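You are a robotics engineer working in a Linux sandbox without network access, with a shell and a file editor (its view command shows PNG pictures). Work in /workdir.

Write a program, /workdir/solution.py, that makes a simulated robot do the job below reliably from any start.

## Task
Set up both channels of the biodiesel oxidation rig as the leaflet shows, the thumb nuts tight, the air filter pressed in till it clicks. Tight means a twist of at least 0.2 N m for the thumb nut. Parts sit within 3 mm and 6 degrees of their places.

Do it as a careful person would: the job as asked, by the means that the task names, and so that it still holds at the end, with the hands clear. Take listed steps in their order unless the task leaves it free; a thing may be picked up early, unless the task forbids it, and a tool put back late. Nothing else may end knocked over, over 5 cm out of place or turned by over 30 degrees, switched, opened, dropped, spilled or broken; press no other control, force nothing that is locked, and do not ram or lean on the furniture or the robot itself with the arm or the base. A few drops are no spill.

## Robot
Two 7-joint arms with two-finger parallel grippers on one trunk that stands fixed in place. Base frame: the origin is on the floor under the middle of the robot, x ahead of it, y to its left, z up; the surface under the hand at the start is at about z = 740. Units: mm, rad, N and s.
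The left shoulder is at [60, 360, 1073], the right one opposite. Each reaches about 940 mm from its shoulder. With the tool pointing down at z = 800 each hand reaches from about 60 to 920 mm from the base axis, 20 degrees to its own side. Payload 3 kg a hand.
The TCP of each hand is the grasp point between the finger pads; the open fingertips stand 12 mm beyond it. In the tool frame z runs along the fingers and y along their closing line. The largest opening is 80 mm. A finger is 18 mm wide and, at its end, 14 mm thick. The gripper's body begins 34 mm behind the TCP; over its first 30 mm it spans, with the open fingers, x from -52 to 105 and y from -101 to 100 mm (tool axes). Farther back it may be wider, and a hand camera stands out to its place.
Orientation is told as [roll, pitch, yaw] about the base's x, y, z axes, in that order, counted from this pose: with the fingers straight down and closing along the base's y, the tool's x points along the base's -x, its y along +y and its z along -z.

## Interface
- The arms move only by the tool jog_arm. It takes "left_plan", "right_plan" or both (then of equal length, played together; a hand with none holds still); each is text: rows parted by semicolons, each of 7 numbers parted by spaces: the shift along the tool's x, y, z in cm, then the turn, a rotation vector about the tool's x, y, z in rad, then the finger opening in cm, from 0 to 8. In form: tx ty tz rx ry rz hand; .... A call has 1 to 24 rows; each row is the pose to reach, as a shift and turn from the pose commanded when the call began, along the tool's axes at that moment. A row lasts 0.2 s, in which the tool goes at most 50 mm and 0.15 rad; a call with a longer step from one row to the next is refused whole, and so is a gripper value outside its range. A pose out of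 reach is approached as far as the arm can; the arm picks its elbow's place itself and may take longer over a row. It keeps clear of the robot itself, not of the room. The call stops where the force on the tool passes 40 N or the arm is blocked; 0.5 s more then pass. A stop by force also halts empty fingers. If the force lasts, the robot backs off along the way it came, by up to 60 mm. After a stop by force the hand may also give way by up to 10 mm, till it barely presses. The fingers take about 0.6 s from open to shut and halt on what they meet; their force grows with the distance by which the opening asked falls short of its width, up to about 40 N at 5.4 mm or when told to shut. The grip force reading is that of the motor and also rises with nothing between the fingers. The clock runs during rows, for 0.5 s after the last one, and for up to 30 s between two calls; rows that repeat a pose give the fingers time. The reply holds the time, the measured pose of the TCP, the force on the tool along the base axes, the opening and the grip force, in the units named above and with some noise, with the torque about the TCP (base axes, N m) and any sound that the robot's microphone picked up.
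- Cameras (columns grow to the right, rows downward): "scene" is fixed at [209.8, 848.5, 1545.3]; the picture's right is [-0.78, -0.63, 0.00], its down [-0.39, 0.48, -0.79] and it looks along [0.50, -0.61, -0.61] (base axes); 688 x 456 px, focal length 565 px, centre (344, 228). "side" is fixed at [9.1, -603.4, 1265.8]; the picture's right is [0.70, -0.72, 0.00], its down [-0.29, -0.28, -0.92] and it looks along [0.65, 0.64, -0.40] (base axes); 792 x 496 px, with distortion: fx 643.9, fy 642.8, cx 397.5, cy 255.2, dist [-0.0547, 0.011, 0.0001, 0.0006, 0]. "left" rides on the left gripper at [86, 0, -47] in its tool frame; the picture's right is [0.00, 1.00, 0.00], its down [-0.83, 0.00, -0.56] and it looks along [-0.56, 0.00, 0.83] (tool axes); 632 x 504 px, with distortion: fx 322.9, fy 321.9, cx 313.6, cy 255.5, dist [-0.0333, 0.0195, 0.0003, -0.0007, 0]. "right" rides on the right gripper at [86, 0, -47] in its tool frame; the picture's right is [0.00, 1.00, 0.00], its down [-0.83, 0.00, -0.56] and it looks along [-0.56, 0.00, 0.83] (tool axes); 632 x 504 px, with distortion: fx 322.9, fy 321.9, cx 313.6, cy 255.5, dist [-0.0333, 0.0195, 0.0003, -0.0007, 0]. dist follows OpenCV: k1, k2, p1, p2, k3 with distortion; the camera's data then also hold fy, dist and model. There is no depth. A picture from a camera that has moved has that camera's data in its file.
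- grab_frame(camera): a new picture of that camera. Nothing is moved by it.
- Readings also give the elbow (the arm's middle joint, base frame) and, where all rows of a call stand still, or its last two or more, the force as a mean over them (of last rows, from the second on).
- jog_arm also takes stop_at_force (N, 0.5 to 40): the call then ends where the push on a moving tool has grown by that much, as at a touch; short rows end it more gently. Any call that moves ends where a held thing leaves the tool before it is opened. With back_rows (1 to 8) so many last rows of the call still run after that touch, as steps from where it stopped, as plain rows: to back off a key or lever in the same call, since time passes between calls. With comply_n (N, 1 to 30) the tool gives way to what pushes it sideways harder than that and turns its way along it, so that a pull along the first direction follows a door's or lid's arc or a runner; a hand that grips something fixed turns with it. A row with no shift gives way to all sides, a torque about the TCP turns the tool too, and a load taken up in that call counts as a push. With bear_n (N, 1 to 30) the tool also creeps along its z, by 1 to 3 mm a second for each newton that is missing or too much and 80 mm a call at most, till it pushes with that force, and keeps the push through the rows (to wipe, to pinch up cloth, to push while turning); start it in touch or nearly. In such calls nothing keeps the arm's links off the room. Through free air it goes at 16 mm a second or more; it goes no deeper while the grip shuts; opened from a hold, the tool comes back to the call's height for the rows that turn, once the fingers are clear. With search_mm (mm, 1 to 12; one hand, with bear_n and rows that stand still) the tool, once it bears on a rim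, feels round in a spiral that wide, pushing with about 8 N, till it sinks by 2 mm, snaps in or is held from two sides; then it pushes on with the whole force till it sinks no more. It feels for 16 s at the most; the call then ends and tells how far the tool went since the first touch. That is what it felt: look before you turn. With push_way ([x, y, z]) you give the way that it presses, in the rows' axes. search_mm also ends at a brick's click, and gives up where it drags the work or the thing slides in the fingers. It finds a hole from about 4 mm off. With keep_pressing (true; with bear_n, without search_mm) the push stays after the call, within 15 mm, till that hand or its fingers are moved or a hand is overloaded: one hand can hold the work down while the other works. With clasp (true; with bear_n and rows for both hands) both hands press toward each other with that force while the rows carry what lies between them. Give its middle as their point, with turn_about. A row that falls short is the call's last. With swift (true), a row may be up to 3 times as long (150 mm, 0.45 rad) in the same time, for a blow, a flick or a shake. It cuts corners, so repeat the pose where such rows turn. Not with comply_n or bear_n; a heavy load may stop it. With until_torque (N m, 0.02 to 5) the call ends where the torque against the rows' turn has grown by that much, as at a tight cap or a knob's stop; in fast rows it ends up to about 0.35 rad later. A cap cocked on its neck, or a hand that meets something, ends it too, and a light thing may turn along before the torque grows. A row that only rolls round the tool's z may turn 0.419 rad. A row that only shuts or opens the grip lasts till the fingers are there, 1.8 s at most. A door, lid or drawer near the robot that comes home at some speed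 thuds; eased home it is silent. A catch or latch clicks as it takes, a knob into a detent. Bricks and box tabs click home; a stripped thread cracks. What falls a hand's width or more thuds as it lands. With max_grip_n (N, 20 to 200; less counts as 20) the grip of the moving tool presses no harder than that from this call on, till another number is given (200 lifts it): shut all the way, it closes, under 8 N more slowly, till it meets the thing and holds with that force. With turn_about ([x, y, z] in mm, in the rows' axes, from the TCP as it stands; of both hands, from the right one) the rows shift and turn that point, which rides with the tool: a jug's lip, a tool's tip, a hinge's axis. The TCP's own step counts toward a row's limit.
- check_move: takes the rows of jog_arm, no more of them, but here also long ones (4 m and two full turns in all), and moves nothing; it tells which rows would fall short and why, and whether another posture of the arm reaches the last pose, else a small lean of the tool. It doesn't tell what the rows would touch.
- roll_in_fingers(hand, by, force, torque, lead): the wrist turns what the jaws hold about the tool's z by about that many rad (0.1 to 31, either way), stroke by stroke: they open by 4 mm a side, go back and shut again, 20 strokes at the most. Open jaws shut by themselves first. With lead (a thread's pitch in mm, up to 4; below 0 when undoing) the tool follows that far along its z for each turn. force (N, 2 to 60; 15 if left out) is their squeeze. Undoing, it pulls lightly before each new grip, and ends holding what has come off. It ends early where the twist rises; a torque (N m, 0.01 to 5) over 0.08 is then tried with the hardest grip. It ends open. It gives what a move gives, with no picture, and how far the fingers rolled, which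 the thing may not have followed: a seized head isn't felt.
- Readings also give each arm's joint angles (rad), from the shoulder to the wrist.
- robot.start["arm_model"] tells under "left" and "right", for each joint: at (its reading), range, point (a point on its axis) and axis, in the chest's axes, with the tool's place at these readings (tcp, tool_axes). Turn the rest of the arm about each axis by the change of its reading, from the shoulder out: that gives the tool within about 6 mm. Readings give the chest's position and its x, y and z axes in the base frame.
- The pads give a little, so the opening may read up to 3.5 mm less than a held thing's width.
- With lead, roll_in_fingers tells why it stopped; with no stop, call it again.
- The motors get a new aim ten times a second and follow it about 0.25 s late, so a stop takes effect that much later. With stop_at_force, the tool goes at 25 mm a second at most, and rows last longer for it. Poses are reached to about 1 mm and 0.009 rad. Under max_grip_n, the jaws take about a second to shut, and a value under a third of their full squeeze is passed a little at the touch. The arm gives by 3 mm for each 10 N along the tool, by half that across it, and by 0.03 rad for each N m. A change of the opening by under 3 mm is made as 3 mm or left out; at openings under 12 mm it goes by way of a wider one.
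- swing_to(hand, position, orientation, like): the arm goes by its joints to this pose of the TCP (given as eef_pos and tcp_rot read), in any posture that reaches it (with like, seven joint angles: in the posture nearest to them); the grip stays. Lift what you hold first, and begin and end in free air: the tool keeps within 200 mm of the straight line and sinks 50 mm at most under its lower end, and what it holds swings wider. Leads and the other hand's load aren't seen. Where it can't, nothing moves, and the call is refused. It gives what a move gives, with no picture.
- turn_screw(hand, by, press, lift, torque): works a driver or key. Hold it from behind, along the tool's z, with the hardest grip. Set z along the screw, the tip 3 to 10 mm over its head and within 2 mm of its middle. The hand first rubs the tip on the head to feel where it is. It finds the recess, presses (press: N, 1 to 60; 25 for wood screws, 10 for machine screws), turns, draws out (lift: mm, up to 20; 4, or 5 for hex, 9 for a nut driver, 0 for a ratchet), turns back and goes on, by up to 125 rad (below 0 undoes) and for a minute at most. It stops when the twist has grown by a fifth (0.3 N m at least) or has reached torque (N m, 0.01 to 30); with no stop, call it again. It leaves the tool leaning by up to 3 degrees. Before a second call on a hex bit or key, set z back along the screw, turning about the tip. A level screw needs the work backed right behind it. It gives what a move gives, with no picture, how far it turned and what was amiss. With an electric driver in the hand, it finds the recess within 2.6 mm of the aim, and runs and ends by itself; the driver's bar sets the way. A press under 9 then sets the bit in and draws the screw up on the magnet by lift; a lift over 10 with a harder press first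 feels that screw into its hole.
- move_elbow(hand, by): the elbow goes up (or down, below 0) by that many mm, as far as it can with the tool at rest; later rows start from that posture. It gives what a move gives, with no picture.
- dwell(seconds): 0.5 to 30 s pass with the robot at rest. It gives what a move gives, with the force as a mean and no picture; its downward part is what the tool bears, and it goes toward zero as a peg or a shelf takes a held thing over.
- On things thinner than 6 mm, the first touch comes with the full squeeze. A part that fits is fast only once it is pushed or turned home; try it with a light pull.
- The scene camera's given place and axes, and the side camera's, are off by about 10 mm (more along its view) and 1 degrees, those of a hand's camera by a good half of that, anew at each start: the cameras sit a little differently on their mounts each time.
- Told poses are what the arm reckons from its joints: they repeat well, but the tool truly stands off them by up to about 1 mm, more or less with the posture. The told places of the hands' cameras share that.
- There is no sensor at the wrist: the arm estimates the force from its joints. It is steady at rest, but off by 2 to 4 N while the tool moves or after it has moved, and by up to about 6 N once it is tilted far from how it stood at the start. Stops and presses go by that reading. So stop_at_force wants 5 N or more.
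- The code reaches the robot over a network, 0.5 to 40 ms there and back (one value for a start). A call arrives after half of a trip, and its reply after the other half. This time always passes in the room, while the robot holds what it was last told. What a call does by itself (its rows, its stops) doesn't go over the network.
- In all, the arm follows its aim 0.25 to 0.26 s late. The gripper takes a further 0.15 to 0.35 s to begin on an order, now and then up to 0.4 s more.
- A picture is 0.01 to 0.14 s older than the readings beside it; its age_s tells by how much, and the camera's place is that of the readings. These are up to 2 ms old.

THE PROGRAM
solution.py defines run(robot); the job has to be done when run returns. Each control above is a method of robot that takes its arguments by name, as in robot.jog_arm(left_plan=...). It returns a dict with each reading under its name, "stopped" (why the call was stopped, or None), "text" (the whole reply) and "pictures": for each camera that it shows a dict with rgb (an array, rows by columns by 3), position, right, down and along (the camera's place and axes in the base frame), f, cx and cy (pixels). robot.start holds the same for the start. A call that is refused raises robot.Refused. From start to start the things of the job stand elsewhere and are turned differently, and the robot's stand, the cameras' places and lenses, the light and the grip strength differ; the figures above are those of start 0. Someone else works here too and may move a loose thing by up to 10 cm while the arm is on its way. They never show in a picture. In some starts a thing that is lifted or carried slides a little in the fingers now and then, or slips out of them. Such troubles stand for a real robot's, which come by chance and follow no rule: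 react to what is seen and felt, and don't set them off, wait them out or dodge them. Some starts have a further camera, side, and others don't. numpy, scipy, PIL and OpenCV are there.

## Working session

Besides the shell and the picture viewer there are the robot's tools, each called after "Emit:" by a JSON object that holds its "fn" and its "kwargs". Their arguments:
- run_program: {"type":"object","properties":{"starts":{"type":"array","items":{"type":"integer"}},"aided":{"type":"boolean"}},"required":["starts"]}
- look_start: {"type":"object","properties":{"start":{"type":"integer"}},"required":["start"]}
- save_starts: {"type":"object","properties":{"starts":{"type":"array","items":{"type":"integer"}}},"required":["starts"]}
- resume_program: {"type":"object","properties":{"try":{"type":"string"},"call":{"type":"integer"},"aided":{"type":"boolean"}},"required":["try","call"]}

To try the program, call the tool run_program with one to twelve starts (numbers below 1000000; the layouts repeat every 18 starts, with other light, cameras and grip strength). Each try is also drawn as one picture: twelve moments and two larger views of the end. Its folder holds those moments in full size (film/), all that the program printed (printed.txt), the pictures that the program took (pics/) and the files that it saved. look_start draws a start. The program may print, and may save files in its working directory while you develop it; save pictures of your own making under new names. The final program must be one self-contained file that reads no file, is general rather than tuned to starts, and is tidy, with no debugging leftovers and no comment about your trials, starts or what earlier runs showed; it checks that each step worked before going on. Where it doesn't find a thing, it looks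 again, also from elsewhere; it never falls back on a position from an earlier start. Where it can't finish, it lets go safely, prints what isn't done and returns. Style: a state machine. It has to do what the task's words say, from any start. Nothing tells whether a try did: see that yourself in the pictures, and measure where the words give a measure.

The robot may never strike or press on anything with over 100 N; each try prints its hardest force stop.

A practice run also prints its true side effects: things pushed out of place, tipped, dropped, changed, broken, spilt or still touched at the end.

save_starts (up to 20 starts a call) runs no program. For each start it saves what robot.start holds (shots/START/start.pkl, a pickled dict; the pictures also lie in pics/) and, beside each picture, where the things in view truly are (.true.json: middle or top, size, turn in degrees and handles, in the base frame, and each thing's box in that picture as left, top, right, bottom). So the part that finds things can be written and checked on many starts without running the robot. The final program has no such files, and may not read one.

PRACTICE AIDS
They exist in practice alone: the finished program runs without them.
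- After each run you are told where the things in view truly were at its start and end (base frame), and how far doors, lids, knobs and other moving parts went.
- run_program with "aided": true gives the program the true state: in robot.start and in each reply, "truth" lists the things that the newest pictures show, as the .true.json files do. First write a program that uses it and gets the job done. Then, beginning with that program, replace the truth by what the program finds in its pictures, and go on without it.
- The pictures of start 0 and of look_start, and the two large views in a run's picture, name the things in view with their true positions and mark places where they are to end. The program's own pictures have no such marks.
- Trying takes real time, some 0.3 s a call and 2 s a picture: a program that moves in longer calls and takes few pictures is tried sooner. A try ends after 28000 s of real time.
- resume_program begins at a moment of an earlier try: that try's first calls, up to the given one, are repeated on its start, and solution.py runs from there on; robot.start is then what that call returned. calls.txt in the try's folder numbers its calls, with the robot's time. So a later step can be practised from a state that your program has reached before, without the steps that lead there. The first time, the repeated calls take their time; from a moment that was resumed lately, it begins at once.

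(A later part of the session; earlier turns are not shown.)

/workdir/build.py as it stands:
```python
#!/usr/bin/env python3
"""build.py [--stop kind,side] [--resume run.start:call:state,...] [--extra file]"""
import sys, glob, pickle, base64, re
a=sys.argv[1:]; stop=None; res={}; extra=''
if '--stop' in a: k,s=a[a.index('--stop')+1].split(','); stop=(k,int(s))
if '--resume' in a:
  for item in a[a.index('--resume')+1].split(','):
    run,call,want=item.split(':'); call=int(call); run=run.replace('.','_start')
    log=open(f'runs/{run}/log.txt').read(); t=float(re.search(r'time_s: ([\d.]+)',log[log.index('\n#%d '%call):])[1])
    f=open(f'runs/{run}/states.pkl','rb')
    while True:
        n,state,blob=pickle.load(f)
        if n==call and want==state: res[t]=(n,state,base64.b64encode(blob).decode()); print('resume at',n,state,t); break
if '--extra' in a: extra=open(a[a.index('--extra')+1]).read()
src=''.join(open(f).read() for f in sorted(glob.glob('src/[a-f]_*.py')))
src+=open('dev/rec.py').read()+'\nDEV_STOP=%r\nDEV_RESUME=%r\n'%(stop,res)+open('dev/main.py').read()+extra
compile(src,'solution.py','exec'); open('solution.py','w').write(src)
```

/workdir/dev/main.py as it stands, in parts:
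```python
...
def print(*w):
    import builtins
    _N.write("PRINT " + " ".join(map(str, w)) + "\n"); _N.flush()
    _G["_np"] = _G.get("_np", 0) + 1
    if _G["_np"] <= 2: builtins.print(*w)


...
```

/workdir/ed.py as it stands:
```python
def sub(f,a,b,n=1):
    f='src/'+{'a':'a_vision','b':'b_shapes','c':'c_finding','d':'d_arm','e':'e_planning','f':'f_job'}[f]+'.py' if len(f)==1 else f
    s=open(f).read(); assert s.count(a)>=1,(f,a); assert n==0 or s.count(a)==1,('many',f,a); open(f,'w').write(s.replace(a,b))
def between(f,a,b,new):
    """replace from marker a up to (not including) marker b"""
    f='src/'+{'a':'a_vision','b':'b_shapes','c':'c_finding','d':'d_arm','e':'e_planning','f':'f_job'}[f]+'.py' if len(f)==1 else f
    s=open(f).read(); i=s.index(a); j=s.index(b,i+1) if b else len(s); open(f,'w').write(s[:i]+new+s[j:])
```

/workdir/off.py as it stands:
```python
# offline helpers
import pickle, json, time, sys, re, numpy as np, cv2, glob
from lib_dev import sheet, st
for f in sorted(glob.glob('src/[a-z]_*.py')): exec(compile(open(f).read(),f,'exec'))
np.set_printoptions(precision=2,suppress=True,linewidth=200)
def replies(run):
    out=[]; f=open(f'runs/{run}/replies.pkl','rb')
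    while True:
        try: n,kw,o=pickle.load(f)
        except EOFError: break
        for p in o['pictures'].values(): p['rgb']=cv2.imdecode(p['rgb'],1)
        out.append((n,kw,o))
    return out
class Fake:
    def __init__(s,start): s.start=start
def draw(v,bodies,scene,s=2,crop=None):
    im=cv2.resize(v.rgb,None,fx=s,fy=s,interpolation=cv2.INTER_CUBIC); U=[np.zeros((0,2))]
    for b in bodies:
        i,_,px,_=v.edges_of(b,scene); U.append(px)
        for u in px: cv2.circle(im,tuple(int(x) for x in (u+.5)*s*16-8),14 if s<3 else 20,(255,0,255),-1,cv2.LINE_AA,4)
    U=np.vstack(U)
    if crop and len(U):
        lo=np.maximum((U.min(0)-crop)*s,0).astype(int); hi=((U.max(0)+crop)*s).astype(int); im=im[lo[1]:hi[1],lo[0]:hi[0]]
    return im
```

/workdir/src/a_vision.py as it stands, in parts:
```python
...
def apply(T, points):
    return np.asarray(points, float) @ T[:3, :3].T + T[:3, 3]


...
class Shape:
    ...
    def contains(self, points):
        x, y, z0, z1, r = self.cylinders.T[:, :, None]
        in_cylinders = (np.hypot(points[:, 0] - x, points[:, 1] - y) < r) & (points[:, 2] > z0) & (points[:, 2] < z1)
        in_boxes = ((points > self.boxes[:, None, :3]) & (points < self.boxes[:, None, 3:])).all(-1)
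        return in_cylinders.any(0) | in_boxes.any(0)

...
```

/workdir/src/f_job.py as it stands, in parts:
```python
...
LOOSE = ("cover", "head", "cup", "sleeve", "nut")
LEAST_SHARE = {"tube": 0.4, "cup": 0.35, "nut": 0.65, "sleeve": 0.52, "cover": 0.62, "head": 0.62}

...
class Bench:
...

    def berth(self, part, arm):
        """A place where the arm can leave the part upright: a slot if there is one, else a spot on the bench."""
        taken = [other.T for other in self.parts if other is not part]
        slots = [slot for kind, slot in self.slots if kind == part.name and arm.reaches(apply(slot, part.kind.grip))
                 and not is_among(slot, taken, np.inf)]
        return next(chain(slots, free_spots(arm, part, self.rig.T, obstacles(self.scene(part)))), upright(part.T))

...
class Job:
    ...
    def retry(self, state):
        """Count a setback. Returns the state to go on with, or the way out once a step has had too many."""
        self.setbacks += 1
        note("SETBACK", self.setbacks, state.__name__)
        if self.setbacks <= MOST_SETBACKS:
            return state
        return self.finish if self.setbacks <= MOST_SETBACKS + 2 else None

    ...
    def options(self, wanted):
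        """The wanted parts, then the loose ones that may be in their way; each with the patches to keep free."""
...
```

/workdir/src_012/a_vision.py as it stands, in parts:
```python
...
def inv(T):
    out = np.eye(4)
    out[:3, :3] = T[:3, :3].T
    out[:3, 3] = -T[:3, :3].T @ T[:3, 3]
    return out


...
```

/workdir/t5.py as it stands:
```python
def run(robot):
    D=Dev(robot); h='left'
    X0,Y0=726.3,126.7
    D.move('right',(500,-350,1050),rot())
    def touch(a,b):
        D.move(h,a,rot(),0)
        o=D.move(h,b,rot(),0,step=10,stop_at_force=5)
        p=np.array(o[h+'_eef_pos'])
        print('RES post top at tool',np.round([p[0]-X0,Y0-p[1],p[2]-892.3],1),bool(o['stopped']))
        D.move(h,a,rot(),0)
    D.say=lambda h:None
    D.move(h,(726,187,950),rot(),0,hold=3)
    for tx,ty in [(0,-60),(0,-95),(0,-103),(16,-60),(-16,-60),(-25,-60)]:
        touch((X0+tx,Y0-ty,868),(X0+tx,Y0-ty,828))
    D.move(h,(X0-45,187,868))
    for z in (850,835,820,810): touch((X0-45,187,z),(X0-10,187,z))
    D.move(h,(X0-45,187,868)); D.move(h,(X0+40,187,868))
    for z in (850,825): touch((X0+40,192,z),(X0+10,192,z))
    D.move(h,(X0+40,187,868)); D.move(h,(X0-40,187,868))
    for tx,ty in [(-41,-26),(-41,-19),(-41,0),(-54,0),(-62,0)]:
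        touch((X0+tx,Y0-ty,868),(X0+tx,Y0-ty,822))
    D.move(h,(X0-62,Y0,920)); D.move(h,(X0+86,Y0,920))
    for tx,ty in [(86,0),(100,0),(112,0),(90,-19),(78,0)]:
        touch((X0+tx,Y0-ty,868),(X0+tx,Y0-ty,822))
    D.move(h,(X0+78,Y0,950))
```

```bash
cd /workdir && sed -n 401,800p src/f_job.py; cat dev/rec.py dev/main.py
```

```text
    # ---- states: taking a part

    def plan(self, arms, hands=(), patches=()):
        """The best hold of these arms for bringing the part to its seat, else nearer to that end; or None."""
        part, hold, scene, rig = self.part, None, self.bench.scene(self.part), self.bench.rig.T
        crowd, points = obstacles(scene + list(hands)), obstacles(scene + list(patches))
        name, side = next(step for step in self.todo if step[0] == part.name)
        seat = raised(self.bench.seat(name, side), part.kind.short)
        for arm in arms if self.todo[0][0] == name and not part.fallen else ():
            hold = plan_hold(arm, part.kind, part.T, seat, crowd, points, hold.merit + 1 if hold else -9) or hold
        if part.askew:
            return hold or plan_rescue(arms, part, crowd) or plan_aside(arms, part, rig, 0, crowd, points)
        if hold or name not in LOOSE:
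            return hold
        able = [arm for arm in self.arms.values() if plan_hold(arm, part.kind, seat, seat, points, points)]

        def is_handy(spot):
            return any(arm.reaches(spot[:3, 3]) and plan_hold(arm, part.kind, spot, seat, points, points) for arm in able)

        hold = plan_aside(arms, part, rig, yaw_of(seat), crowd, points, is_handy)
        return plan_aside(arms, part, rig, yaw_of(seat), crowd, points) if hands and not hold else hold

    def options(self, wanted):
        """The wanted parts, then the loose ones that may be in their way; each with the patches to keep free."""
        yield from ((part, []) for part in wanted)
        centres = [wanted[0].middle]
        if not self.arms[1].reaches(wanted[0].middle):
            centres.insert(0, apply(self.bench.rig.T, BETWEEN_HANDS))
        for centre in centres:
            distances = {part: np.linalg.norm(part.middle - centre) for part in self.bench.free(*LOOSE) if part not in wanted}
            for part in sorted(distances, key=distances.get):
                if distances[part] < NEAR:
                    yield part, [no_go(centre)]

    def choose(self):
        """Pick the part and the hold for the next step; if it is hemmed in, a neighbour to move aside."""
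        if not self.todo:
            return self.finish
        name, side = self.todo[0]
        wanted = sorted(self.bench.free(name), key=lambda part: -side * part.T[1, 3])
        if not wanted:
            return self.retry(self.search)
        for self.part, patches in self.options(wanted):
            near = side if side and not patches else 1 if self.part.T[1, 3] > 0 else -1
            self.hold = self.plan([self.arms[near], self.arms[-near]], patches=patches)
            if self.hold:
                h = self.hold  # dev
                note("plan", self.part.name, h.arm.name, h.aim, h.merit, h.take[:3, 3], heading(h.take), h.put[:3, 3], heading(h.put), np.pi - lean_of(h.put))
                self.use(self.hold.arm)
                return self.approach
        self.part = wanted[0]
        return self.miss

    def way_out(self):
        """The direction from which the hand comes to the part, and in which it draws it out."""
        return self.part.T[:3, 2] if self.part.askew and self.hold.aim == "seat" else UP

    def approach(self):
        """Go over the part and make sure that it and its neighbours are where they were."""
        arm, part, hold, bench = self.arm, self.part, self.hold, self.bench
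        over = pose(*50 * self.way_out()) @ hold.take
        over[2, 3] = max(over[2, 3], BENCH + TALLEST_LOOSE + 20)
        self.travel(arm, over, min(hold.width + 16, WIDE_OPEN))
        view = self.look(arm)
        before, known = part.T, list(bench.parts)
        if not bench.locate(part, view):
            return self.miss
        bench.review(view, part.T[:3, 3])
        if bench.parts != known:
            self.spot = part.middle
            return self.retry(self.search)
        take = part.T @ inv(before) @ hold.take
        if np.linalg.norm((take - hold.take)[:3, 3]) > 3:
            return self.retry(self.choose)
        hold.take = take
        return self.grasp

    def close_on(self, arm, hold, scene, spread):
        """Go the last bit to the hold and shut the fingers. Returns the part's pose in the tool's frame, or None."""
        part, near, opening = self.part, arm.goal, arm.opening
        there = not arm.move(hold.take, step=6, stop_at_force=8) or np.linalg.norm((arm.tool - hold.take)[:3, 3]) < 2.5
        note("down", there, untwist(inv(hold.take) @ arm.tool))
        if there:
            arm.grip(0)
            note("gap", arm.gap, arm.force)
        if not there or not (-10 if hold.aim == "aside" else -4) < arm.gap - hold.width < 2:
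            arm.grip(opening)
            arm.move(near)
            return None
        view = self.look(arm)
        pushed = Unknown([part], spread, room_axes(part, arm.tool[:3, 3]))
        shares, seen = \
        fit([view], [part], [pushed], scene + [part], (8, 5, 3, 2, 1.5))
        note("gripped", shares, seen, pushed.value * [1, 1, 1, 1e3, 1e3, 1e3], apply(inv(view.T @ inv(arm.mount)) @ part.T, part.kind.grip))
        arm.load = arm.gap
        return inv(view.T @ inv(arm.mount)) @ part.T

    def grasp(self):
        arm, part, hold = self.arm, self.part, self.hold
        arm.opening = min(hold.width + hold.room, WIDE_OPEN)
        way = self.way_out()
        arm.move(pose(*way * (((apply(part.T, part.shape.skin) - hold.take[:3, 3]) @ way).max() + 18)) @ hold.take)
        lean = 0.02 * (part.name not in LOOSE or lean_of(part.T) > 0.01)
        self.held = self.close_on(arm, hold, self.bench.scene(part), (1, 1, 0.1 + 0.4 * part.askew, lean, lean, 0.05))
        if self.held is None:
            return self.retry(self.approach)
        self.origin = part.T
        if way is not UP:
            return self.draw_out
        if hold.aim != "seat":
            return self.move_aside if hold.aim == "aside" else self.present
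        entered = np.linalg.norm(self.off_seat()[:2]) < 2.5 and self.off_seat()[2] < part.kind.entries[0]
        return self.insert if entered else self.carry

    def draw_out(self):
        """Pull a leaning part along its axis, as it may be caught in a hole."""
        arm, part = self.arm, self.part
        self.origin = self.bench.berth(part, arm)
        if arm.move(pose(*40 * part.T[:3, 2]) @ arm.goal, step=5, stop_at_force=30):
            note("stuck", arm.force)
            self.let_go(TAKE)
            return self.miss
        return self.carry

    def present(self):
        """Hold a fallen part out to the other hand, its top first."""
        meeting = apply(self.bench.rig.T, (-150, 0, 245)) * (1, 0, 1)
        tilt = min(np.pi - lean_of(self.held), np.pi / 2)
        self.travel(self.arm, tool_pose(meeting, -self.arm.side * np.pi / 2, -tilt))
        self.see_held()
        return self.take_over

    def take_over(self):
        """The other hand takes the part by its usual grip."""
        giver, taker, part = self.arm, self.arms[-self.arm.side], self.part
        scene = self.bench.scene(part) + [hand_body(giver)]
        hold = self.plan([taker], scene[-1:])
        if hold is None:
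            return self.retry(self.put_back)
        note("taker", hold.aim, hold.merit, untwist(inv(giver.tool) @ hold.take), heading(hold.take), heading(hold.put), np.pi - lean_of(hold.put))
        grip, held = inv(part.T) @ hold.take, None
        taker.local, taker.opening = taker.frame, min(hold.width + TAKE, WIDE_OPEN)
        taker.move(part.T @ pose(z=110) @ grip, part.T @ pose(z=35) @ grip)
        view, shifts = self.look(taker), grid(4, 1.3, np.linspace(-4, 4, 7))
        if refit(view, part, scene + [part], shifts, (1.5, 1.5, 1.5, 0.02, 0.02, 0.02), hold.take[:3, 3]) > part.least_share - 0.1:
            note("offered", untwist(inv(hold.take) @ part.T @ grip) * [1, 1, 1, 1e3, 1e3, 1e3])
            hold.take = part.T @ grip
            taker.move(part.T @ pose(z=28) @ grip)
            held = self.close_on(taker, hold, scene, (0.7, 0.7, 0.7, 0.02, 0.02, 0.02))
        if held is None:
            taker.move(part.T @ pose(z=110) @ grip)
            self.rest(taker)
            return self.retry(self.put_back if self.setbacks % 2 else self.present)
        giver.load = None
        giver.grip(self.hold.width + 14)
        self.arm, self.hold, self.held = taker, hold, held
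        self.origin = self.bench.berth(part, taker)
        giver.move(giver.goal @ pose(z=-90), step=20)
        self.rest(giver)
        return self.move_aside if hold.aim == "aside" else self.carry

    def move_aside(self):
        self.set_down(self.hold.put)
        if not self.part.askew:
            self.part.T = pose(*self.part.T[:2, 3], BENCH, yaw_of(self.part.T))
        return self.retry(self.choose)

    def put_back(self):
        self.set_down(self.origin @ inv(self.held))
        return self.choose

    def set_down(self, tool):
        self.travel(self.arm, raised(tool, 15 if self.part.name in LOOSE else 50))
        self.arm.move(raised(tool, -2), step=2, stop_at_force=8)
        self.let_go(TAKE)

    def let_go(self, room):
        arm = self.arm
        self.part.T, self.hold.put = arm.tool @ self.held, arm.tool
        self.held = arm.load = None
        arm.grip(self.hold.width + room)
        arm.move(raised(arm.goal, 45), step=15)

    # ---- states: bringing it home

    def home(self):
        """The tool's pose that brings the held part to its seat."""
        seat = self.bench.seat(*self.todo[0])
        if self.part.kind.facings:
            options = [seat] + [seat @ pose(yaw=np.pi)] * (self.part.name == "bridge")
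            return min((T @ inv(self.held) for T in options), key=lambda T: abs(wrap(heading(T) - heading(self.hold.put))))
        return seat @ pose(yaw=heading(self.hold.put) - heading(seat @ inv(self.held))) @ inv(self.held)

    def off_seat(self):
        return (self.arm.tool @ self.held - self.home() @ self.held)[:3, 3]

    def see_held(self, hosts=()):
        """Find in a new picture how the part sits in the fingers; it may have slid there."""
        part, others = self.part, self.bench.scene(self.part)
        view = self.look(self.arm, hosts)
        tool = view.T @ inv(self.arm.mount)
        part.T = tool @ self.held
        shifts = np.array([x * tool[:3, 0] - z * UP for x in np.arange(-3, 3.1, 0.75) for z in np.arange(-3, 15, 0.75)])
        swings = np.arange(-0.6, 0.61, 0.025)
        guesses = [Body(part.shape, tool @ turn(y=a) @ self.held) for a in swings]
        scores = np.array([edge_match([view], body, others, shifts, 1) for body in guesses])
        scores -= 0.05 * np.abs(shifts @ tool[:3, 0]) + np.minimum(0.8 * np.abs(swings), 0.12)[:, None]
        k, n = np.unravel_index(scores.argmax(), scores.shape)
        slid = Body(part.shape, pose(*shifts[n]) @ guesses[k].T)
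        shares = [fit([view], [body], [Unknown([body], spread, inv(body.T) @ tool)], others + [body], (4, 2.5, 2, 1.5))[0][0]
                  for body, spread in ((part, (0.4, 0.3, 0.4, 0.005, 0.01, 0.01)), (slid, (0.3, 0.3, 1, 0.005, 0.015, 0.01)))]
        note("in hand", *shares, *[untwist(inv(tool) @ b.T @ inv(self.held)) * [1, 1, 1, 1e3, 1e3, 1e3] for b in (part, slid)], "SLID" * int(shares[1] > shares[0] + 0.1))
        if shares[1] > shares[0] + 0.1:
            part.T = slid.T
        self.held = inv(tool) @ part.T

    def carry(self):
        self.travel(self.arm, raised(self.home(), self.part.kind.entries[0] + 12))
        return self.align

    def align(self):
        self.see_held(self.bench.hosts(*self.todo[0]))
        self.arm.move(raised(self.home(), self.part.kind.entries[0] + 4))
        note("hover", self.off_seat())
        return self.insert

    def lower(self, home):
        """Go down the seat's axis till something is felt, slowly wherever the part enters something."""
        kind = self.part.kind
        height, bottom, poses = self.arm.goal[2, 3] - home[2, 3], kind.short or -5, []
        while height > bottom:
            ahead = [height - mark - 2.5 for mark in kind.entries + (0,) if height > mark - 2.5]
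            height = max(height - np.clip(min(ahead, default=0), 1.5, 25), bottom)
            poses.append(raised(home, height))
        stopped = \
        self.arm.play(poses, stop_at_force=8)
        note("lowered", bool(stopped), self.off_seat(), self.arm.force)

    def insert(self):
        """Lower the part into its seat, and feel for the way wherever it catches."""
        arm, part, kind, aside = self.arm, self.part, self.part.kind, np.zeros(2)
        enough = kind.entries[0] + 1 if part.name == "nut" else kind.short + SEATED
        for nudge in (2, -2, 4, -4, 0):
            self.lower(pose(*aside) @ self.home())
            if not -3 < self.off_seat()[2] < enough:
                self.see_held()
            left, held = self.off_seat()[2], self.held
            if left < enough:
                break
            if left > 100:    # a leg that long would swing in the fingers if it were dragged
                aside = apply(pose(yaw=heading(arm.tool) + 0.8 * self.setbacks), (nudge, 0, 0))[:2]
                arm.move(raised(arm.goal, 4), raised(pose(*aside) @ self.home(), kind.entries[0] + 4))
                continue
            arm.play([arm.goal] * 2, bear_n=10, search_mm=min(4 + self.setbacks, 7), push_way=list(-arm.tool[2, :3]))
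            note("searched", self.off_seat(), arm.force, arm.reply["stopped"])
            if self.off_seat()[2] > max(enough, 5):
                self.see_held()
            if self.off_seat()[2] > max(left - 1.5, enough) or lean_of(inv(held) @ self.held) > 0.05:
                break
            aside = self.off_seat()[:2]
        if -3 < self.off_seat()[2] < max(enough, 5):
            return self.tighten if part.name == "nut" else self.release
        arm.move(raised(arm.goal, kind.entries[0] + 12 - self.off_seat()[2]), step=10)
        return self.retry(self.put_back if self.setbacks % 4 == 3 else self.carry)

    def tighten(self):
        """Run the nut down its stud till the twist is reached."""
        arm, tight, height = self.arm, False, self.off_seat()[2]
        arm.load = None
        while not tight and height > -3:
            arm.read(self.robot.roll_in_fingers(hand=arm.name, by=16, force=15, torque=NUT_TORQUE, lead=THREAD_PITCH))
            arm.resync()
            tight = "rose to the torque" in arm.reply["text"]
            height -= max(arm.reply["fingers rolled"], 4) * THREAD_PITCH / (2 * np.pi)
            note("rolled", arm.reply["fingers rolled"], tight, height, self.off_seat(), arm.heard[-20:])
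            arm.opening, self.hold.put = self.hold.width + TAKE, arm.tool
            arm.move(raised(self.home(), max(height, 0)))
        self.let_go(TAKE)
        return self.check if tight else self.miss

    def release(self):
        self.let_go(LET_GO)
        return self.press if self.part.name == "filter" else self.check

    def press(self):
        """Push the filter in with the shut fingertips till it clicks."""
        part, points = self.part, obstacles(self.bench.scene(self.part))
        part.T = self.bench.seat(*self.todo[0])
        top = apply(part.T, (0, 0, part.shape.hi[2] + 12))
        options = [(arm, tool_pose(top, yaw)) for arm in self.arms.values() for yaw in np.arange(-3.1, 3.1, 0.05)]
        arm, tool = max(options, key=lambda option: rate(*option, 60, hand_boxes(0), points))
        self.use(arm)
        self.travel(arm, raised(tool, 40), 0.0)
        height = self.height_in_seat()
        if height is None or height > 9:
            return self.miss
        arm.heard = ""
        arm.move(raised(tool, 14))
        arm.move(raised(tool, -3), step=1.5, stop_at_force=6)
        note("touched", (arm.tool - tool)[:3, 3], arm.force, arm.heard)
        arm.play([arm.goal] * 10, bear_n=28)
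        note("pressed", (arm.tool - tool)[:3, 3], arm.force, arm.heard)
        if not clicked(arm.heard):
            arm.play([raised(tool, -depth) for depth in range(1, 17)])
            note("pressed harder", (arm.tool - tool)[:3, 3], arm.force, arm.heard)
        arm.move(raised(tool, 40))
        return self.check if clicked(arm.heard) else self.retry(self.press)

    def height_in_seat(self):
        """How high a new picture shows the part standing in its seat; None if it isn't there."""
        part, seat, view = self.part, self.bench.seat(*self.todo[0]), self.look(self.arm)
        if part.name == "bridge" and abs(wrap(yaw_of(part.T) - yaw_of(seat))) > np.pi / 2:
            seat = seat @ pose(yaw=np.pi)
        shifts = np.outer(np.arange(-1.5, 15, 0.75), UP)
        scores = edge_match([view], Body(part.shape, seat), self.bench.scene(part), shifts, 1) - 0.01 * np.abs(shifts[:, 2])
        part.T = pose(*shifts[scores.argmax()]) @ seat
        spread = 1.5, 1.5, 1.5, 0.02, 0.02, 0.05 * bool(part.kind.facings)
        (share,), (seen,) = fit([view], [part], [Unknown([part], spread)], self.bench.scene())
        off = untwist(inv(seat) @ part.T)
        note("check", share, seen, off * [1, 1, 1, 1e3, 1e3, 1e3])
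        there = share > part.least_share and np.linalg.norm(off[:2]) < 3 and np.linalg.norm(off[3:]) < 0.09
        return off[2] if there else None

    def check(self):
        part, left = self.part, self.part.T
        height = self.height_in_seat()
        if height is None:
            return self.miss
        if height > (1.2 if part.name == "nut" else SEATED):
            self.hold.take = pose(*(part.T - left)[:3, 3]) @ self.hold.put
            return self.retry(self.press if part.name == "filter" else self.reseat)
        part.T = pose(*part.T[:2, 3], self.bench.seat(*self.todo[0])[2, 3], yaw_of(part.T))
        part.step, self.setbacks = self.todo.pop(0), 0
        return self.choose

    def reseat(self):
        """Take hold again of a part that stands high in its seat."""
        self.arm.move(raised(self.hold.take, 28))
        self.held = self.close_on(self.arm, self.hold, self.bench.scene(self.part), (1, 1, 0.5, 0.02, 0.02, 0.03))
        return self.miss if self.held is None else self.insert

    # ---- states: after a mishap, and at the end

    def recover(self):
        """The part has slipped out of the fingers."""
        self.part.T = self.arm.tool @ self.held
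        self.part.T[2, 3] = min(self.part.T[2, 3], BENCH + 30)
        self.held = None
        for arm in self.arms.values():
            arm.load = None
        return self.miss

    def back_off(self):
        """The arm has met something."""
        self.arm.play([raised(self.arm.goal, height) for height in (10, 25, 45)])
        if self.held is not None:
            return {"seat": self.carry, "aside": self.move_aside, "over": self.put_back}[self.hold.aim]
        return self.find_rig if self.spot is None else self.search

    def finish(self):
        """Put back what is held, and take the hands away."""
        if self.held is not None and self.arm.gap > 5:
            self.set_down(self.origin @ inv(self.held))
        self.held = None
        if self.bench:
            self.rest(self.arm)
        return None


def clicked(sounds):
    return "snap" in sounds or "click" in sounds


# ================================================================ dev recorder
import pickle, time as _time


class Recorder:
    def __init__(self, robot):
        self._r = robot; self.start = robot.start; self.Refused = robot.Refused; self.n = 0; self.t = robot.start.get("time_s", 0)
        self.log = open("log.txt", "w"); self.f = open("replies.pkl", "wb"); self._dump("start", {}, robot.start)

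    def _dump(self, name, kw, o):
        o = dict(o); P = {}
        for c, p in o.get("pictures", {}).items():
            if c in ("left", "right"):
                p = dict(p); p["rgb"] = cv2.imencode(".png", np.asarray(p["rgb"]))[1]; P[c] = p
        o["pictures"] = P
        pickle.dump((name, kw, o), self.f); self.f.flush()

    def __getattr__(self, name):
        def call(**kw):
            self.n += 1
            self.log.write("\n#%d %s %s\n" % (self.n, name, {k: (v if not isinstance(v, str) or len(v) < 20 else "%d rows ..%s" % (v.count(";") + 1, v.split(";")[-1])) for k, v in kw.items()}))
            o = getattr(self._r, name)(**kw)
            self.t = o.get("time_s", self.t)
            self.log.write(o.get("text", "") + "\nSTOPPED=%s KEYS=%s\n" % (o.get("stopped"), [k for k in o if not k.startswith(("left_", "right_", "chest")) and k not in ("text", "stopped", "time_s", "pictures")])); self.log.flush()
            self._dump(name, kw, o)
            return o
        return call

import io, base64, traceback
np.set_printoptions(precision=2, suppress=True, linewidth=220)
_G = globals(); _N = None; _R = None


class _P(pickle.Pickler):
    def persistent_id(self, o):
        if isinstance(o, Recorder): return ("robot",)
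        if isinstance(o, type) and _G.get(o.__name__) is o: return ("class", o.__name__)
        if isinstance(o, Shape):
            for k, v in SHAPES.items():
                if v is o: return ("shape", k)
        if isinstance(o, Kind):
            for k, v in KINDS.items():
                if v is o: return ("kind", k)
        if isinstance(o, View): return ("none",)
        if isinstance(o, dict) and "pictures" in o and o["pictures"]: return ("none",)


class _U(pickle.Unpickler):
    def persistent_load(self, p):
        return {"robot": lambda: _R, "class": lambda: _G[p[1]], "shape": lambda: SHAPES[p[1]], "kind": lambda: KINDS[p[1]], "none": lambda: None}[p[0]]()


def note(*w):
    if w[0] == "STATE":
        job = w[2]
        b = io.BytesIO(); _P(b, 4).dump(job)
        with open("states.pkl", "ab") as f: pickle.dump((_R.n, w[1], b.getvalue()), f)
        if w[1] == "choose":
            _N.write("=== %s call %d t=%.0f\n" % (job.todo[:1], _R.n, _R.t)); _N.flush()
            if job.todo and (job.todo[0] == DEV_STOP): job.todo = []
            return
        w = ("--", w[1])
    _N.write("%4d " % _R.n + " ".join("%.2f" % x if isinstance(x, float) else str(x) for x in w).replace("np.float64", "").replace("array", "") + "\n"); _N.flush()


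def print(*w):
    import builtins
    _N.write("PRINT " + " ".join(map(str, w)) + "\n"); _N.flush()
    _G["_np"] = _G.get("_np", 0) + 1
    if _G["_np"] <= 2: builtins.print(*w)


def run(robot):
    global _N, _R
    _R = Recorder(robot); _N = open("notes.txt", "w")
    try:
        if DEV_RESUME:
            n, state, blob = DEV_RESUME[min(DEV_RESUME, key=lambda t: abs(t - robot.start["time_s"]))]
            _R.n = n
            job = _U(io.BytesIO(base64.b64decode(blob))).load()
            for k, v in vars(Job(_Blank(robot))).items():
                if not hasattr(job, k): setattr(job, k, v)
            job.run(getattr(job, state))
        else:
            Job(_R).run()
    except Exception:
        _N.write(traceback.format_exc()); _N.flush(); print(traceback.format_exc()[-600:])


class _Blank:
    def __init__(self, robot):
        p = dict(position=[0, 0, 0], right=[1, 0, 0], down=[0, 1, 0], along=[0, 0, 1])
        self.start = dict(robot.start, pictures=dict(left=p, right=p), arm_model={n: dict(point=[[0, 0, 0]]) for n in ("left", "right")})
        for n in ("left", "right"):
            for k, v in (("_eef_pos", [0, 0, 0]), ("_tcp_rot", [0, 0, 0]), ("_finger_gap", 0), ("_force", [0, 0, 0]), ("_grasp_force", 0)): self.start.setdefault(n + k, v)
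        self.start.setdefault("chest position", [0, 0, 0])
```

```bash
cd /workdir && cat o20.py rp.py; cat /tmp/t5.py; ls runs | tail -20; cat nt.sh
```

```text
# replay every recorded search triple through the new add_missing
exec(open('rp.py').read())
import os
VERB=False
for run in sys.argv[1:]:
    L=[l.split() for l in open('runs/%s/notes.txt'%run.replace('.','_start'))]
    S=[(int(l[0]),' '.join(l[2:])) for l in L if len(l)>2 and l[1]=='search']
    groups=[]
    for c,txt in S:
        spot=txt[txt.rindex('['):]
        if groups and groups[-1][1]==spot and c-groups[-1][0][-1]<=3 and len(groups[-1][0])<3: groups[-1][0].append(c)
        else: groups.append([[c],spot])
    done=0
    for calls,spot in groups:
        if len(calls)<2 or done>=12: continue
        done+=1
        spot=np.array([float(x) for x in re.findall(r'-?\d+\.?\d*',spot)[:3]])
        views=[]
        for c in calls:
            job,arm,v=view_at(run,c); views.append(v)
        job=load(run,calls[0]-1); b=job.bench; t=time.time()
        before=b.missing(); b.strike_gone(views,0.8); out=[]
        for name in b.missing():
            n=len(b.parts); tries=[]
            def note(*w):
                if w[0]=='  try': tries.append('%.2f/%.1f/l%.1f'%(w[2],w[3],w[5]))
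            b.add_missing(name,views,spot,job.todo[0],True)
            out.append('%s%s %s %s'%('' if name in before else 'STRUCK ',name,('FOUND %s l%.2f'%(b.parts[-1].middle.round(),lean_of(b.parts[-1].T))) if len(b.parts)>n else '-',' '.join(tries)))
        print(run,calls,spot.round(),' | '.join(out),'%.0fs'%(time.time()-t),flush=True)
# offline replay helpers
from off import *
import io
from show import reps
_G=globals()
class Replay:
    Refused=Exception
    def __init__(s,R,n): s.R,s.n=R,n
    def __getattr__(s,name):
        def call(**kw):
            s.n+=1
            while s.R[s.n][0]!=name: s.n+=1
            return s.reply(s.n)
        return call
    def reply(s,n):
        o=dict(s.R[n][2]); o['pictures']={c:dict(p,rgb=cv2.imdecode(p['rgb'],1)) for c,p in o['pictures'].items()}; return o
def states(run):
    out=[]; f=open(f'runs/{run}/states.pkl','rb')
    while True:
        try: out.append(pickle.load(f))
        except EOFError: return out
_cache={}
def load(run,call,state=None):
    """the job as it was at the last state entry at or before this call"""
    run=run.replace('.','_start')
    if run not in _cache: _cache[run]=(reps(run),states(run))
    R,S=_cache[run]
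    n,name,blob=[s for s in S if s[0]<=call and state in (None,s[1])][-1]
    rob=Replay(R,n)
    class U(pickle.Unpickler):
        def persistent_load(s,p): return {"robot": lambda: rob, "class": lambda: _G[p[1]], "shape": lambda: SHAPES[p[1]], "kind": lambda: KINDS[p[1]], "none": lambda: None}[p[0]]()
    job=U(io.BytesIO(blob)).load(); job.state_name=name
    return job
def view_at(run,call):
    job=load(run,call-1); rob=job.robot; o=rob.reply(call); name=list(o['pictures'])[0]
    arm=job.arms[1 if name=='left' else -1]
    arm.gap=next(rob.R[k][2][name+'_finger_gap'] for k in range(call,-1,-1) if name+'_finger_gap' in rob.R[k][2])
    rob.n=call-1
    return job,arm,job.look(arm)
def note(*w):
    if VERB and w[0]!='STATE': print(*["%.2f"%x if isinstance(x,float) else x for x in w])
VERB=False
import off; off.note=note
exec(open('rp.py').read())
VERB=True
for run,calls,spot in (('019.7',(59,61,63),(754,-265,803)),('019.7',(177,179,181),(754,-265,803)),('019.11',(161,163,165),(757,-267,803)),('019.2',(490,492,494),(807,-291,797))):
    VERB=False; views=[view_at(run,c)[2] for c in calls]; VERB=True
    job=load(run,calls[0]-1); b=job.bench; t=time.time(); job.use=lambda a:None
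    b.add_missing(b.missing()[0],views,np.array(spot),job.todo[0],True); print(run,time.time()-t)
    if not b.missing(): t=time.time(); print(job.choose().__name__,np.pi-lean_of(job.hold.take),time.time()-t)
015_start15
016_start0
016_start12
016_start3
016_start8
017_start0
017_start12
017_start3
017_start8
018_start16
018_start2
018_start5
018_start9
019_start11
019_start2
019_start5
019_start7
020_start7
021_start11
022_start7
#!/bin/bash
# nt.sh run.start [from-pattern] : compact notes
f=runs/${1/./_start}/notes.txt
sed -n "/${2:-=== }/,\$p" $f | grep -v -e PRINT -e ' -- ' ${3:+-e "$3"} | sed -e 's/  */ /g' -e 's/\[ /[/g' -e 's/ \]/]/g' -e 's/(\(0\.[0-9][0-9]\)[0-9]*)/\1/' -e 's/-0\. /0 /g;s/ 0\. / 0 /g' | cut -c1-220
```

```bash
cd /workdir && for r in 019.7 019.11 020.7 020.11 021.7 022.7 022.11; do echo "== $r"; ./nt.sh $r 2>/dev/null | grep -v "look " | grep -v "^ *[0-9]* standing" | head -50 | tail -36 | cut -c1-200; done
```

```text
== 019.7
=== [('probe', 0)] call 48 t=85
 48 plan probe right seat 9.84 [753.93 -265.08 807.85] 0.13 [685.3 50.28 820.85] 0.04 0.00
 51 refit 0.88 74.00 [0. 0 0.]
 51 located 0.88 [0.32 -0.57 -0.01 -1.36 -2.73 -0.01]
 53 down True [0.7 1.06 -0.15 0 0 -0.]
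 54 gap 13.00 [0.9 0.1 -0.3]
 55 gripped [0.81] [36.] [0.24 0.05 0.01 0.92 1.58 -0.11] [-0.84 0.05 0.45]
 55 DROP probe 35.00
 57 SETBACK 1 recover
 57 SETBACK 2 search
 63 search ['probe'] [754.26 -265.77 803.25] 3
 63 try probe 0.42 3.41 [753.04 -264.77 779.08] 0.01
 63 try probe 0.40 3.47 [738.96 -248.77 788.89] 1.58
 63 try probe 0.38 2.72 [776.83 -260.68 790.78] 1.64
 69 search ['probe'] [761.4 -325.11 759.85] 3
 69 try probe 0.42 3.64 [735.1 -245.62 788.25] 1.58
 69 try probe 0.41 3.11 [733.71 -247.05 788.43] 1.57
 69 try probe 0.37 3.08 [727.18 -260.36 788.7] 1.56
 75 search ['probe'] [762.16 -175.11 759.85] 3
 75 try probe 0.40 1.77 [712.26 -227.5 746.18] 1.59
 75 try probe 0.35 1.68 [707.39 -229.44 746.41] 1.57
 75 try probe 0.34 2.52 [728.79 -251.72 789.18] 1.59
 81 search ['probe'] [601.41 -324.3 759.85] 3
 81 try probe 0.41 3.03 [739.05 -235.51 788.71] 1.56
 81 try probe 0.37 1.99 [737.12 -254.3 789.08] 1.58
 81 try probe 0.36 1.81 [758.06 -237.13 788.89] 1.54
 87 search ['probe'] [602.17 -174.3 759.85] 3
 87 try probe 0.37 2.21 [728.84 -264.78 788.89] 1.56
 87 try probe 0.37 2.50 [764.35 -265.1 788.77] 1.55
 87 try probe 0.35 1.86 [731.57 -264.23 788.8] 1.59
 93 search ['probe'] [754.26 -265.77 803.25] 3
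 93 try probe 0.44 3.74 [734.08 -265.49 811.13] 2.59
 93 try probe 0.44 3.32 [734.24 -265.48 811.27] 2.56
 93 try probe 0.42 3.69 [727.18 -247.03 788.39] 1.58
 99 search ['probe'] [760.64 -475.11 759.85] 3
 105 search ['probe'] [762.92 -25.11 759.85] 3
== 019.11
 40 found filter [651.42 -323.49 750.99] 1.58
=== [('filter', 0)] call 40 t=63
 40 plan filter right aside 7.56 [652.41 -323.61 755.89] -0.15 [646.79 -390.91 755.81] -0.15 0.20
 42 refit 0.81 122.00 [0. 0 0.]
 42 located 0.81 [0.07 -0.73 0.07 -6.37 -0.6 -0.06]
 44 down True [-0.16 0.24 0.11 0 0. 0.]
 45 gap 57.10 [0.3 -0.3 0.8]
 46 gripped [0.71] [105.] [-0.22 1.47 0.1 0.5 0.91 -8.14] [0.49 32.68 4.7]
 51 SETBACK 3 choose
=== [('filter', 0)] call 51 t=85
 51 plan filter right over 8.58 [643.99 -397.98 753.05] 1.42 [643.99 -397.98 753.05] 1.42 0.01
 53 refit 0.93 154.00 [6. -1.5 0.]
 53 located 0.93 [-0.3 6.05 -0.01 12.07 13.89 -0.07]
 53 SETBACK 4 choose
=== [('filter', 0)] call 53 t=89
 53 plan filter right over 9.11 [650.84 -390.97 753.05] 1.43 [650.84 -390.97 753.05] 1.43 0.01
 55 refit 0.94 156.00 [0. 0 0.]
 55 located 0.94 [-0.1 0.05 -0.08 1.11 6.41 0.04]
 57 down True [-0.17 -0.12 0.06 0 0. 0.]
 58 gap 20.60 [0.5 0.7 0.]
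 59 gripped [0.77] [90.] [0.32 0.02 0.09 -5.98 0.65 10.62] [-31.99 0.18 2.01]
 61 in hand 0.77 0.77 [-0.01 -0.06 -0.03 0.04 1.24 -1.4] [0 -0.06 -0.03 0.03 2.34 -1.24] 
 61 taker seat 9.80 [-32. 0.17 2.03 1.75 0.73 1.74] -0.77 -1.09 0.00
 63 refit 0.95 131.00 [0. 0 1.33]
 63 offered [0.04 0.3 -0.98 4.79 -1.41 -0.17]
 65 down True [-0.24 0.45 -0.09 0 0 0.]
 66 gap 20.00 [0.5 -0.9 1.4]
 67 gripped [0.84] [94.] [0.05 -0.05 -0.15 -3.96 2.57 0.18] [-0.02 0.15 0.49]
 72 in hand 0.90 0.90 [-0.02 -0.07 0.01 0.99 0.34 0.11] [-0.02 -0.07 0.01 0.99 0.37 0.11] 
 73 hover [0.33 0.25 15.2]
 74 lowered False [0.31 -0.01 10.3] [-0.9 1.4 4.9]
 78 check 0.95 156.00 [-0.23 0.32 1.91 2.66 2.53 -0.]
 80 touched [0.19 -0.46 1.75] [-0.7 0.5 1.2] 
 81 pressed [0.99 -0.66 0.55] [-11.4 4.6 28.] snap
 83 check 0.96 156.00 [-0.32 0.32 0.65 2.11 1.63 -0.]
=== [('probe', 0)] call 83 t=133
== 020.7
 74 review cup 0.43 92.00
 76 down True [-0.06 0.2 -0.03 0 0. -0.]
 77 gap 18.00 [3.9 -0.6 0.]
 79 SETBACK 4 approach
 82 refit 0.58 74.00 [4.5 -3. 0.]
 82 located 0.58 [-2.44 1.03 -3.69 -0.84 2.04 0.43]
 82 review cup 0.44 92.00
 82 SETBACK 5 choose
=== [('probe', 0)] call 82 t=193
 82 plan probe right seat 0.52 [734.43 -257.89 800.16] -0.55 [685.3 50.28 820.85] 2.92 0.40
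 85 refit 0.74 69.00 [4.5 -1.5 0.]
 85 located 0.74 [-1.75 -0.96 -3.11 -9.01 -6.11 4.43]
 85 SETBACK 6 choose
=== [('probe', 0)] call 85 t=209
 85 plan probe right seat 2.13 [735.72 -258.06 801.92] -0.54 [685.3 50.28 823.85] 2.92 0.40
 87 refit 0.46 70.00 [6. -3. 0.]
 87 located 0.46 [-3.33 -0.64 -5.27 -22.68 -2.02 11.55]
 87 SETBACK 7 search
 93 search ['probe'] [760.4 -268.24 784.74] 3
 93 try probe 0.80 8.87 [753.84 -265.24 784.8] 0.95
 93 try probe 0.58 6.22 [728.64 -254.39 805.62] 2.23
 93 try probe 0.44 4.01 [729.66 -250.52 799.27] 2.01
 93 found probe [753.84 -265.24 784.8] 0.95
=== [('probe', 0)] call 93 t=229
 93 plan probe right seat 4.18 [730.21 -254.9 803.32] 1.51 [685.3 50.28 823.85] 0.04 0.00
 95 refit 0.82 73.00 [0. 1.5 0.]
 95 located 0.82 [-0.8 -1.38 -0.07 -4.97 21.42 2.46]
 97 down True [0.08 0.19 0.2 0 0 -0.]
 98 gap 0.00 [6.4 -2.2 3.6]
 100 SETBACK 8 approach
 103 refit 0.73 73.00 [-1.5 0 0.]
 103 located 0.73 [-0.24 -0.63 1.15 -24.93 30.74 12.85]
 103 review cup 0.01 103.00
 103 SETBACK 9 search
 109 search ['cup'] [753.1 -263.82 784.82] 3
 109 try cup 0.69 13.27 [622.97 -344.32 775.05] 0.00
== 020.11
== 021.7
== 022.7
== 022.11
```

```bash
cd /workdir && python3 - <<'E'
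import glob,re,collections
d=collections.defaultdict(list)
for f in sorted(glob.glob('runs/01[2-9]_*/notes.txt')):
    cur=None
    for l in open(f):
        w=l.split()
        if len(w)>3 and w[1]=='plan': cur=w[2]
        if len(w)>2 and w[1] in('located','check') and cur: d[cur,w[1]].append(float(w[2]))
        if len(w)>2 and w[1]=='try' and w[2]=='probe' and float(w[3])>0.45: print(f,l.strip()[:120])
for k in sorted(d): print(k,len(d[k]),sorted(d[k])[:10])
E
```

```text
runs/019_start11/notes.txt 116   try probe 0.49 4.05 [ 767.29 -248.34  788.07] 1.54
runs/019_start11/notes.txt 116   try probe 0.46 3.33 [ 784.06 -243.57  789.49] 1.58
runs/019_start11/notes.txt 157   try probe 0.50 4.22 [ 764.12 -250.77  809.82] 2.48
runs/019_start11/notes.txt 157   try probe 0.48 5.35 [ 764.95 -248.34  806.93] 2.29
runs/019_start11/notes.txt 157   try probe 0.46 4.48 [ 762.5  -250.41  810.19] 2.50
runs/019_start11/notes.txt 165   try probe 0.61 7.17 [ 763.4  -252.22  810.06] 2.50
runs/019_start11/notes.txt 165   try probe 0.60 6.78 [ 763.7  -252.31  810.03] 2.50
runs/019_start11/notes.txt 165   try probe 0.53 5.90 [ 761.62 -252.5   810.49] 2.54
runs/019_start11/notes.txt 182   try probe 0.76 8.46 [ 773.78 -259.84  811.05] 2.54
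runs/019_start11/notes.txt 182   try probe 0.74 7.84 [ 774.01 -260.32  810.91] 2.53
runs/019_start11/notes.txt 182   try probe 0.73 7.92 [ 773.63 -259.31  811.05] 2.54
runs/019_start5/notes.txt 87   try probe 0.89 10.24 [ 756.96 -263.5   778.95] 0.01
runs/019_start7/notes.txt 111   try probe 0.60 4.73 [ 749.85 -233.79  788.92] 1.56
runs/019_start7/notes.txt 111   try probe 0.53 4.29 [ 748.   -267.83  789.04] 1.58
runs/019_start7/notes.txt 111   try probe 0.52 3.38 [ 752.67 -232.69  787.98] 1.54
runs/019_start7/notes.txt 173   try probe 0.59 5.02 [ 755.64 -235.81  789.19] 1.55
runs/019_start7/notes.txt 173   try probe 0.58 4.56 [ 756.23 -236.24  788.82] 1.53
runs/019_start7/notes.txt 173   try probe 0.56 4.61 [ 755.34 -234.01  789.33] 1.59
runs/019_start7/notes.txt 181   try probe 0.58 7.29 [ 727.95 -253.71  805.38] 2.21
runs/019_start7/notes.txt 189   try probe 0.47 5.02 [ 727.73 -268.81  807.72] 2.29
runs/019_start7/notes.txt 216   try probe 0.46 3.91 [ 735.21 -241.57  788.58] 1.59
runs/019_start7/notes.txt 252   try probe 0.56 4.56 [ 747.3  -233.62  788.58] 1.55
runs/019_start7/notes.txt 252   try probe 0.55 4.69 [ 748.45 -267.45  789.05] 1.61
runs/019_start7/notes.txt 252   try probe 0.52 4.31 [ 750.66 -267.58  788.45] 1.56
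runs/019_start7/notes.txt 309   try probe 0.56 4.58 [ 755.35 -235.99  789.  ] 1.53
runs/019_start7/notes.txt 309   try probe 0.56 4.58 [ 755.02 -235.75  789.31] 1.54
runs/019_start7/notes.txt 309   try probe 0.54 3.83 [ 755.22 -233.74  789.35] 1.58
runs/019_start7/notes.txt 347   try probe 0.52 5.72 [ 728.49 -253.87  806.08] 2.21
runs/019_start7/notes.txt 355   try probe 0.48 4.94 [ 727.61 -254.59  806.73] 2.25
runs/019_start7/notes.txt 355   try probe 0.47 4.79 [ 722.41 -260.47  790.31] 1.67
runs/019_start7/notes.txt 363   try probe 0.51 3.87 [ 727.02 -252.65  801.03] 2.01
runs/019_start7/notes.txt 363   try probe 0.49 5.31 [ 728.77 -245.07  788.34] 1.59
runs/019_start7/notes.txt 389   try probe 0.47 3.74 [ 730.98 -265.09  788.57] 1.59
runs/019_start7/notes.txt 425   try probe 0.53 4.08 [ 754.08 -234.97  789.15] 1.53
runs/019_start7/notes.txt 425   try probe 0.51 3.95 [ 748.57 -249.8   788.5 ] 1.59
runs/019_start7/notes.txt 457   try probe 0.49 3.00 [ 731.46 -243.55  788.9 ] 1.62
('bridge', 'check') 15 [0.78, 0.84, 0.87, 0.87, 0.89, 0.9, 0.9, 0.91, 0.92, 0.93]
('bridge', 'located') 18 [0.76, 0.83, 0.88, 0.92, 0.93, 0.95, 0.95, 0.95, 0.95, 0.95]
('cover', 'check') 19 [0.8, 0.81, 0.83, 0.84, 0.85, 0.85, 0.86, 0.86, 0.87, 0.88]
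('cover', 'located') 30 [0.12, 0.78, 0.79, 0.81, 0.82, 0.82, 0.83, 0.83, 0.83, 0.84]
('cup', 'check') 21 [0.49, 0.65, 0.66, 0.71, 0.72, 0.72, 0.72, 0.73, 0.73, 0.74]
('cup', 'located') 35 [0.13, 0.5, 0.52, 0.52, 0.53, 0.55, 0.59, 0.59, 0.61, 0.63]
('electrode', 'check') 16 [0.78, 0.78, 0.83, 0.83, 0.84, 0.84, 0.84, 0.86, 0.88, 0.9]
('electrode', 'located') 21 [0.77, 0.78, 0.8, 0.82, 0.83, 0.83, 0.84, 0.85, 0.85, 0.88]
('filter', 'check') 37 [0.7, 0.7, 0.71, 0.73, 0.73, 0.73, 0.74, 0.82, 0.84, 0.86]
('filter', 'located') 36 [0.0, 0.64, 0.67, 0.76, 0.77, 0.8, 0.81, 0.81, 0.82, 0.83]
('head', 'check') 21 [0.7, 0.76, 0.81, 0.81, 0.84, 0.89, 0.9, 0.91, 0.91, 0.92]
('head', 'located') 53 [0.44, 0.67, 0.72, 0.76, 0.87, 0.88, 0.89, 0.91, 0.92, 0.92]
('lance', 'check') 17 [0.84, 0.87, 0.89, 0.89, 0.9, 0.91, 0.91, 0.92, 0.94, 0.94]
('lance', 'located') 23 [0.16, 0.67, 0.79, 0.86, 0.88, 0.9, 0.9, 0.91, 0.91, 0.92]
('left', 'check') 50 [0.2, 0.68, 0.69, 0.73, 0.73, 0.75, 0.77, 0.78, 0.78, 0.78]
('left', 'located') 54 [0.69, 0.7, 0.7, 0.71, 0.71, 0.73, 0.74, 0.75, 0.75, 0.76]
('nut', 'check') 9 [0.87, 0.89, 0.91, 0.92, 0.93, 0.94, 0.95, 0.95, 0.97]
('nut', 'located') 16 [0.0, 0.54, 0.88, 0.92, 0.93, 0.94, 0.95, 0.95, 0.96, 0.96]
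('probe', 'check') 13 [0.93, 0.94, 0.95, 0.95, 0.96, 0.96, 0.96, 0.97, 0.98, 0.98]
('probe', 'located') 43 [0.0, 0.16, 0.23, 0.3, 0.31, 0.32, 0.35, 0.36, 0.38, 0.39]
('right', 'check') 58 [0.71, 0.72, 0.74, 0.74, 0.75, 0.78, 0.81, 0.85, 0.85, 0.86]
('right', 'located') 67 [0.31, 0.32, 0.33, 0.33, 0.33, 0.34, 0.34, 0.36, 0.36, 0.39]
('sleeve', 'check') 24 [0.79, 0.85, 0.85, 0.87, 0.88, 0.89, 0.91, 0.92, 0.92, 0.92]
('sleeve', 'located') 54 [0.05, 0.1, 0.11, 0.12, 0.13, 0.14, 0.27, 0.68, 0.71, 0.73]
('tube', 'check') 22 [0.58, 0.67, 0.68, 0.7, 0.74, 0.77, 0.77, 0.78, 0.78, 0.79]
('tube', 'located') 31 [0.47, 0.56, 0.61, 0.65, 0.66, 0.68, 0.68, 0.68, 0.69, 0.7]
```

```bash
cd /workdir && python3 - <<'E'
from ed import *
sub('f','''"sleeve": 0.52, "cover": 0.62, "head": 0.62}''','''"sleeve": 0.52, "cover": 0.62, "head": 0.62, "probe": 0.66}''')
sub('f','''    def berth(self, part, arm):''','''    def is_jammed(self, part):
        """Whether it is the probe, stuck aslant in a rack, out of which its thin shaft would only come by force."""
        tip = apply(part.T, [(0, 0, 8)])
        return part.name == "probe" and part.askew and any(rack.shape.contains(apply(inv(rack.T), tip))[0] for rack in self.racks)

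    def berth(self, part, arm):''')
sub('f','''            return self.retry(self.search)
        for self.part, patches in self.options(wanted):''','''            return self.retry(self.search)
        if self.bench.is_jammed(wanted[0]):
            return self.finish
        for self.part, patches in self.options(wanted):''')
E
python3 build.py --resume 019.7:57:search,019.11:92:search,019.2:488:search && cat off.py | head -20 && ./nt.sh 019.11 "probe', 0)] call 83" | grep -v look | head -20
```

```text
resume at 57 search 99.1
resume at 92 search 146.4
resume at 488 search 916.2
# offline helpers
import pickle, json, time, sys, re, numpy as np, cv2, glob
from lib_dev import sheet, st
for f in sorted(glob.glob('src/[a-z]_*.py')): exec(compile(open(f).read(),f,'exec'))
np.set_printoptions(precision=2,suppress=True,linewidth=200)
def replies(run):
    out=[]; f=open(f'runs/{run}/replies.pkl','rb')
    while True:
        try: n,kw,o=pickle.load(f)
        except EOFError: break
        for p in o['pictures'].values(): p['rgb']=cv2.imdecode(p['rgb'],1)
        out.append((n,kw,o))
    return out
class Fake:
    def __init__(s,start): s.start=start
def draw(v,bodies,scene,s=2,crop=None):
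    im=cv2.resize(v.rgb,None,fx=s,fy=s,interpolation=cv2.INTER_CUBIC); U=[np.zeros((0,2))]
    for b in bodies:
        i,_,px,_=v.edges_of(b,scene); U.append(px)
        for u in px: cv2.circle(im,tuple(int(x) for x in (u+.5)*s*16-8),14 if s<3 else 20,(255,0,255),-1,cv2.LINE_AA,4)
=== [('probe', 0)] call 83 t=133
 83 plan probe right seat 9.84 [757.91 -266.11 807.76] 0.13 [688.24 49.17 820.76] 0.04 0.00
 86 refit 0.92 74.00 [0. 0 0.]
 86 located 0.92 [0.26 0.04 -0.02 -0.19 -4.29 0.]
 86 standing sleeve 0.50 [833.57 -167.43 740. 0 0. 0.] False
 88 down True [-0.19 0.27 0.28 0 0 -0.]
 89 gap 13.00 [0.4 -0.6 1.1]
 90 gripped [0.82] [35.] [0.05 0.13 0 -0.14 0.98 -0.2] [0.74 -0.1 -0.21]
 90 DROP probe 31.93
 92 SETBACK 1 recover
 92 SETBACK 2 search
 98 search ['probe'] [757.95 -267.12 803.25] 3
 98 try probe 0.39 2.84 [759.02 -264.32 779.] 0.00
 98 try probe 0.39 3.30 [768.97 -266.64 788.4] 1.58
 98 try probe 0.34 2.31 [778.27 -260.55 790.64] 1.65
 104 search ['probe'] [765.87 -325.9 759.76] 3
 104 try probe 0.43 4.36 [753.88 -269.08 788.63] 1.56
 104 try probe 0.39 3.39 [765.53 -236.75 788.73] 1.56
 104 try probe 0.37 2.73 [773.8 -240.23 788.46] 1.57
 110 search ['probe'] [766.02 -175.9 759.76] 3
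```

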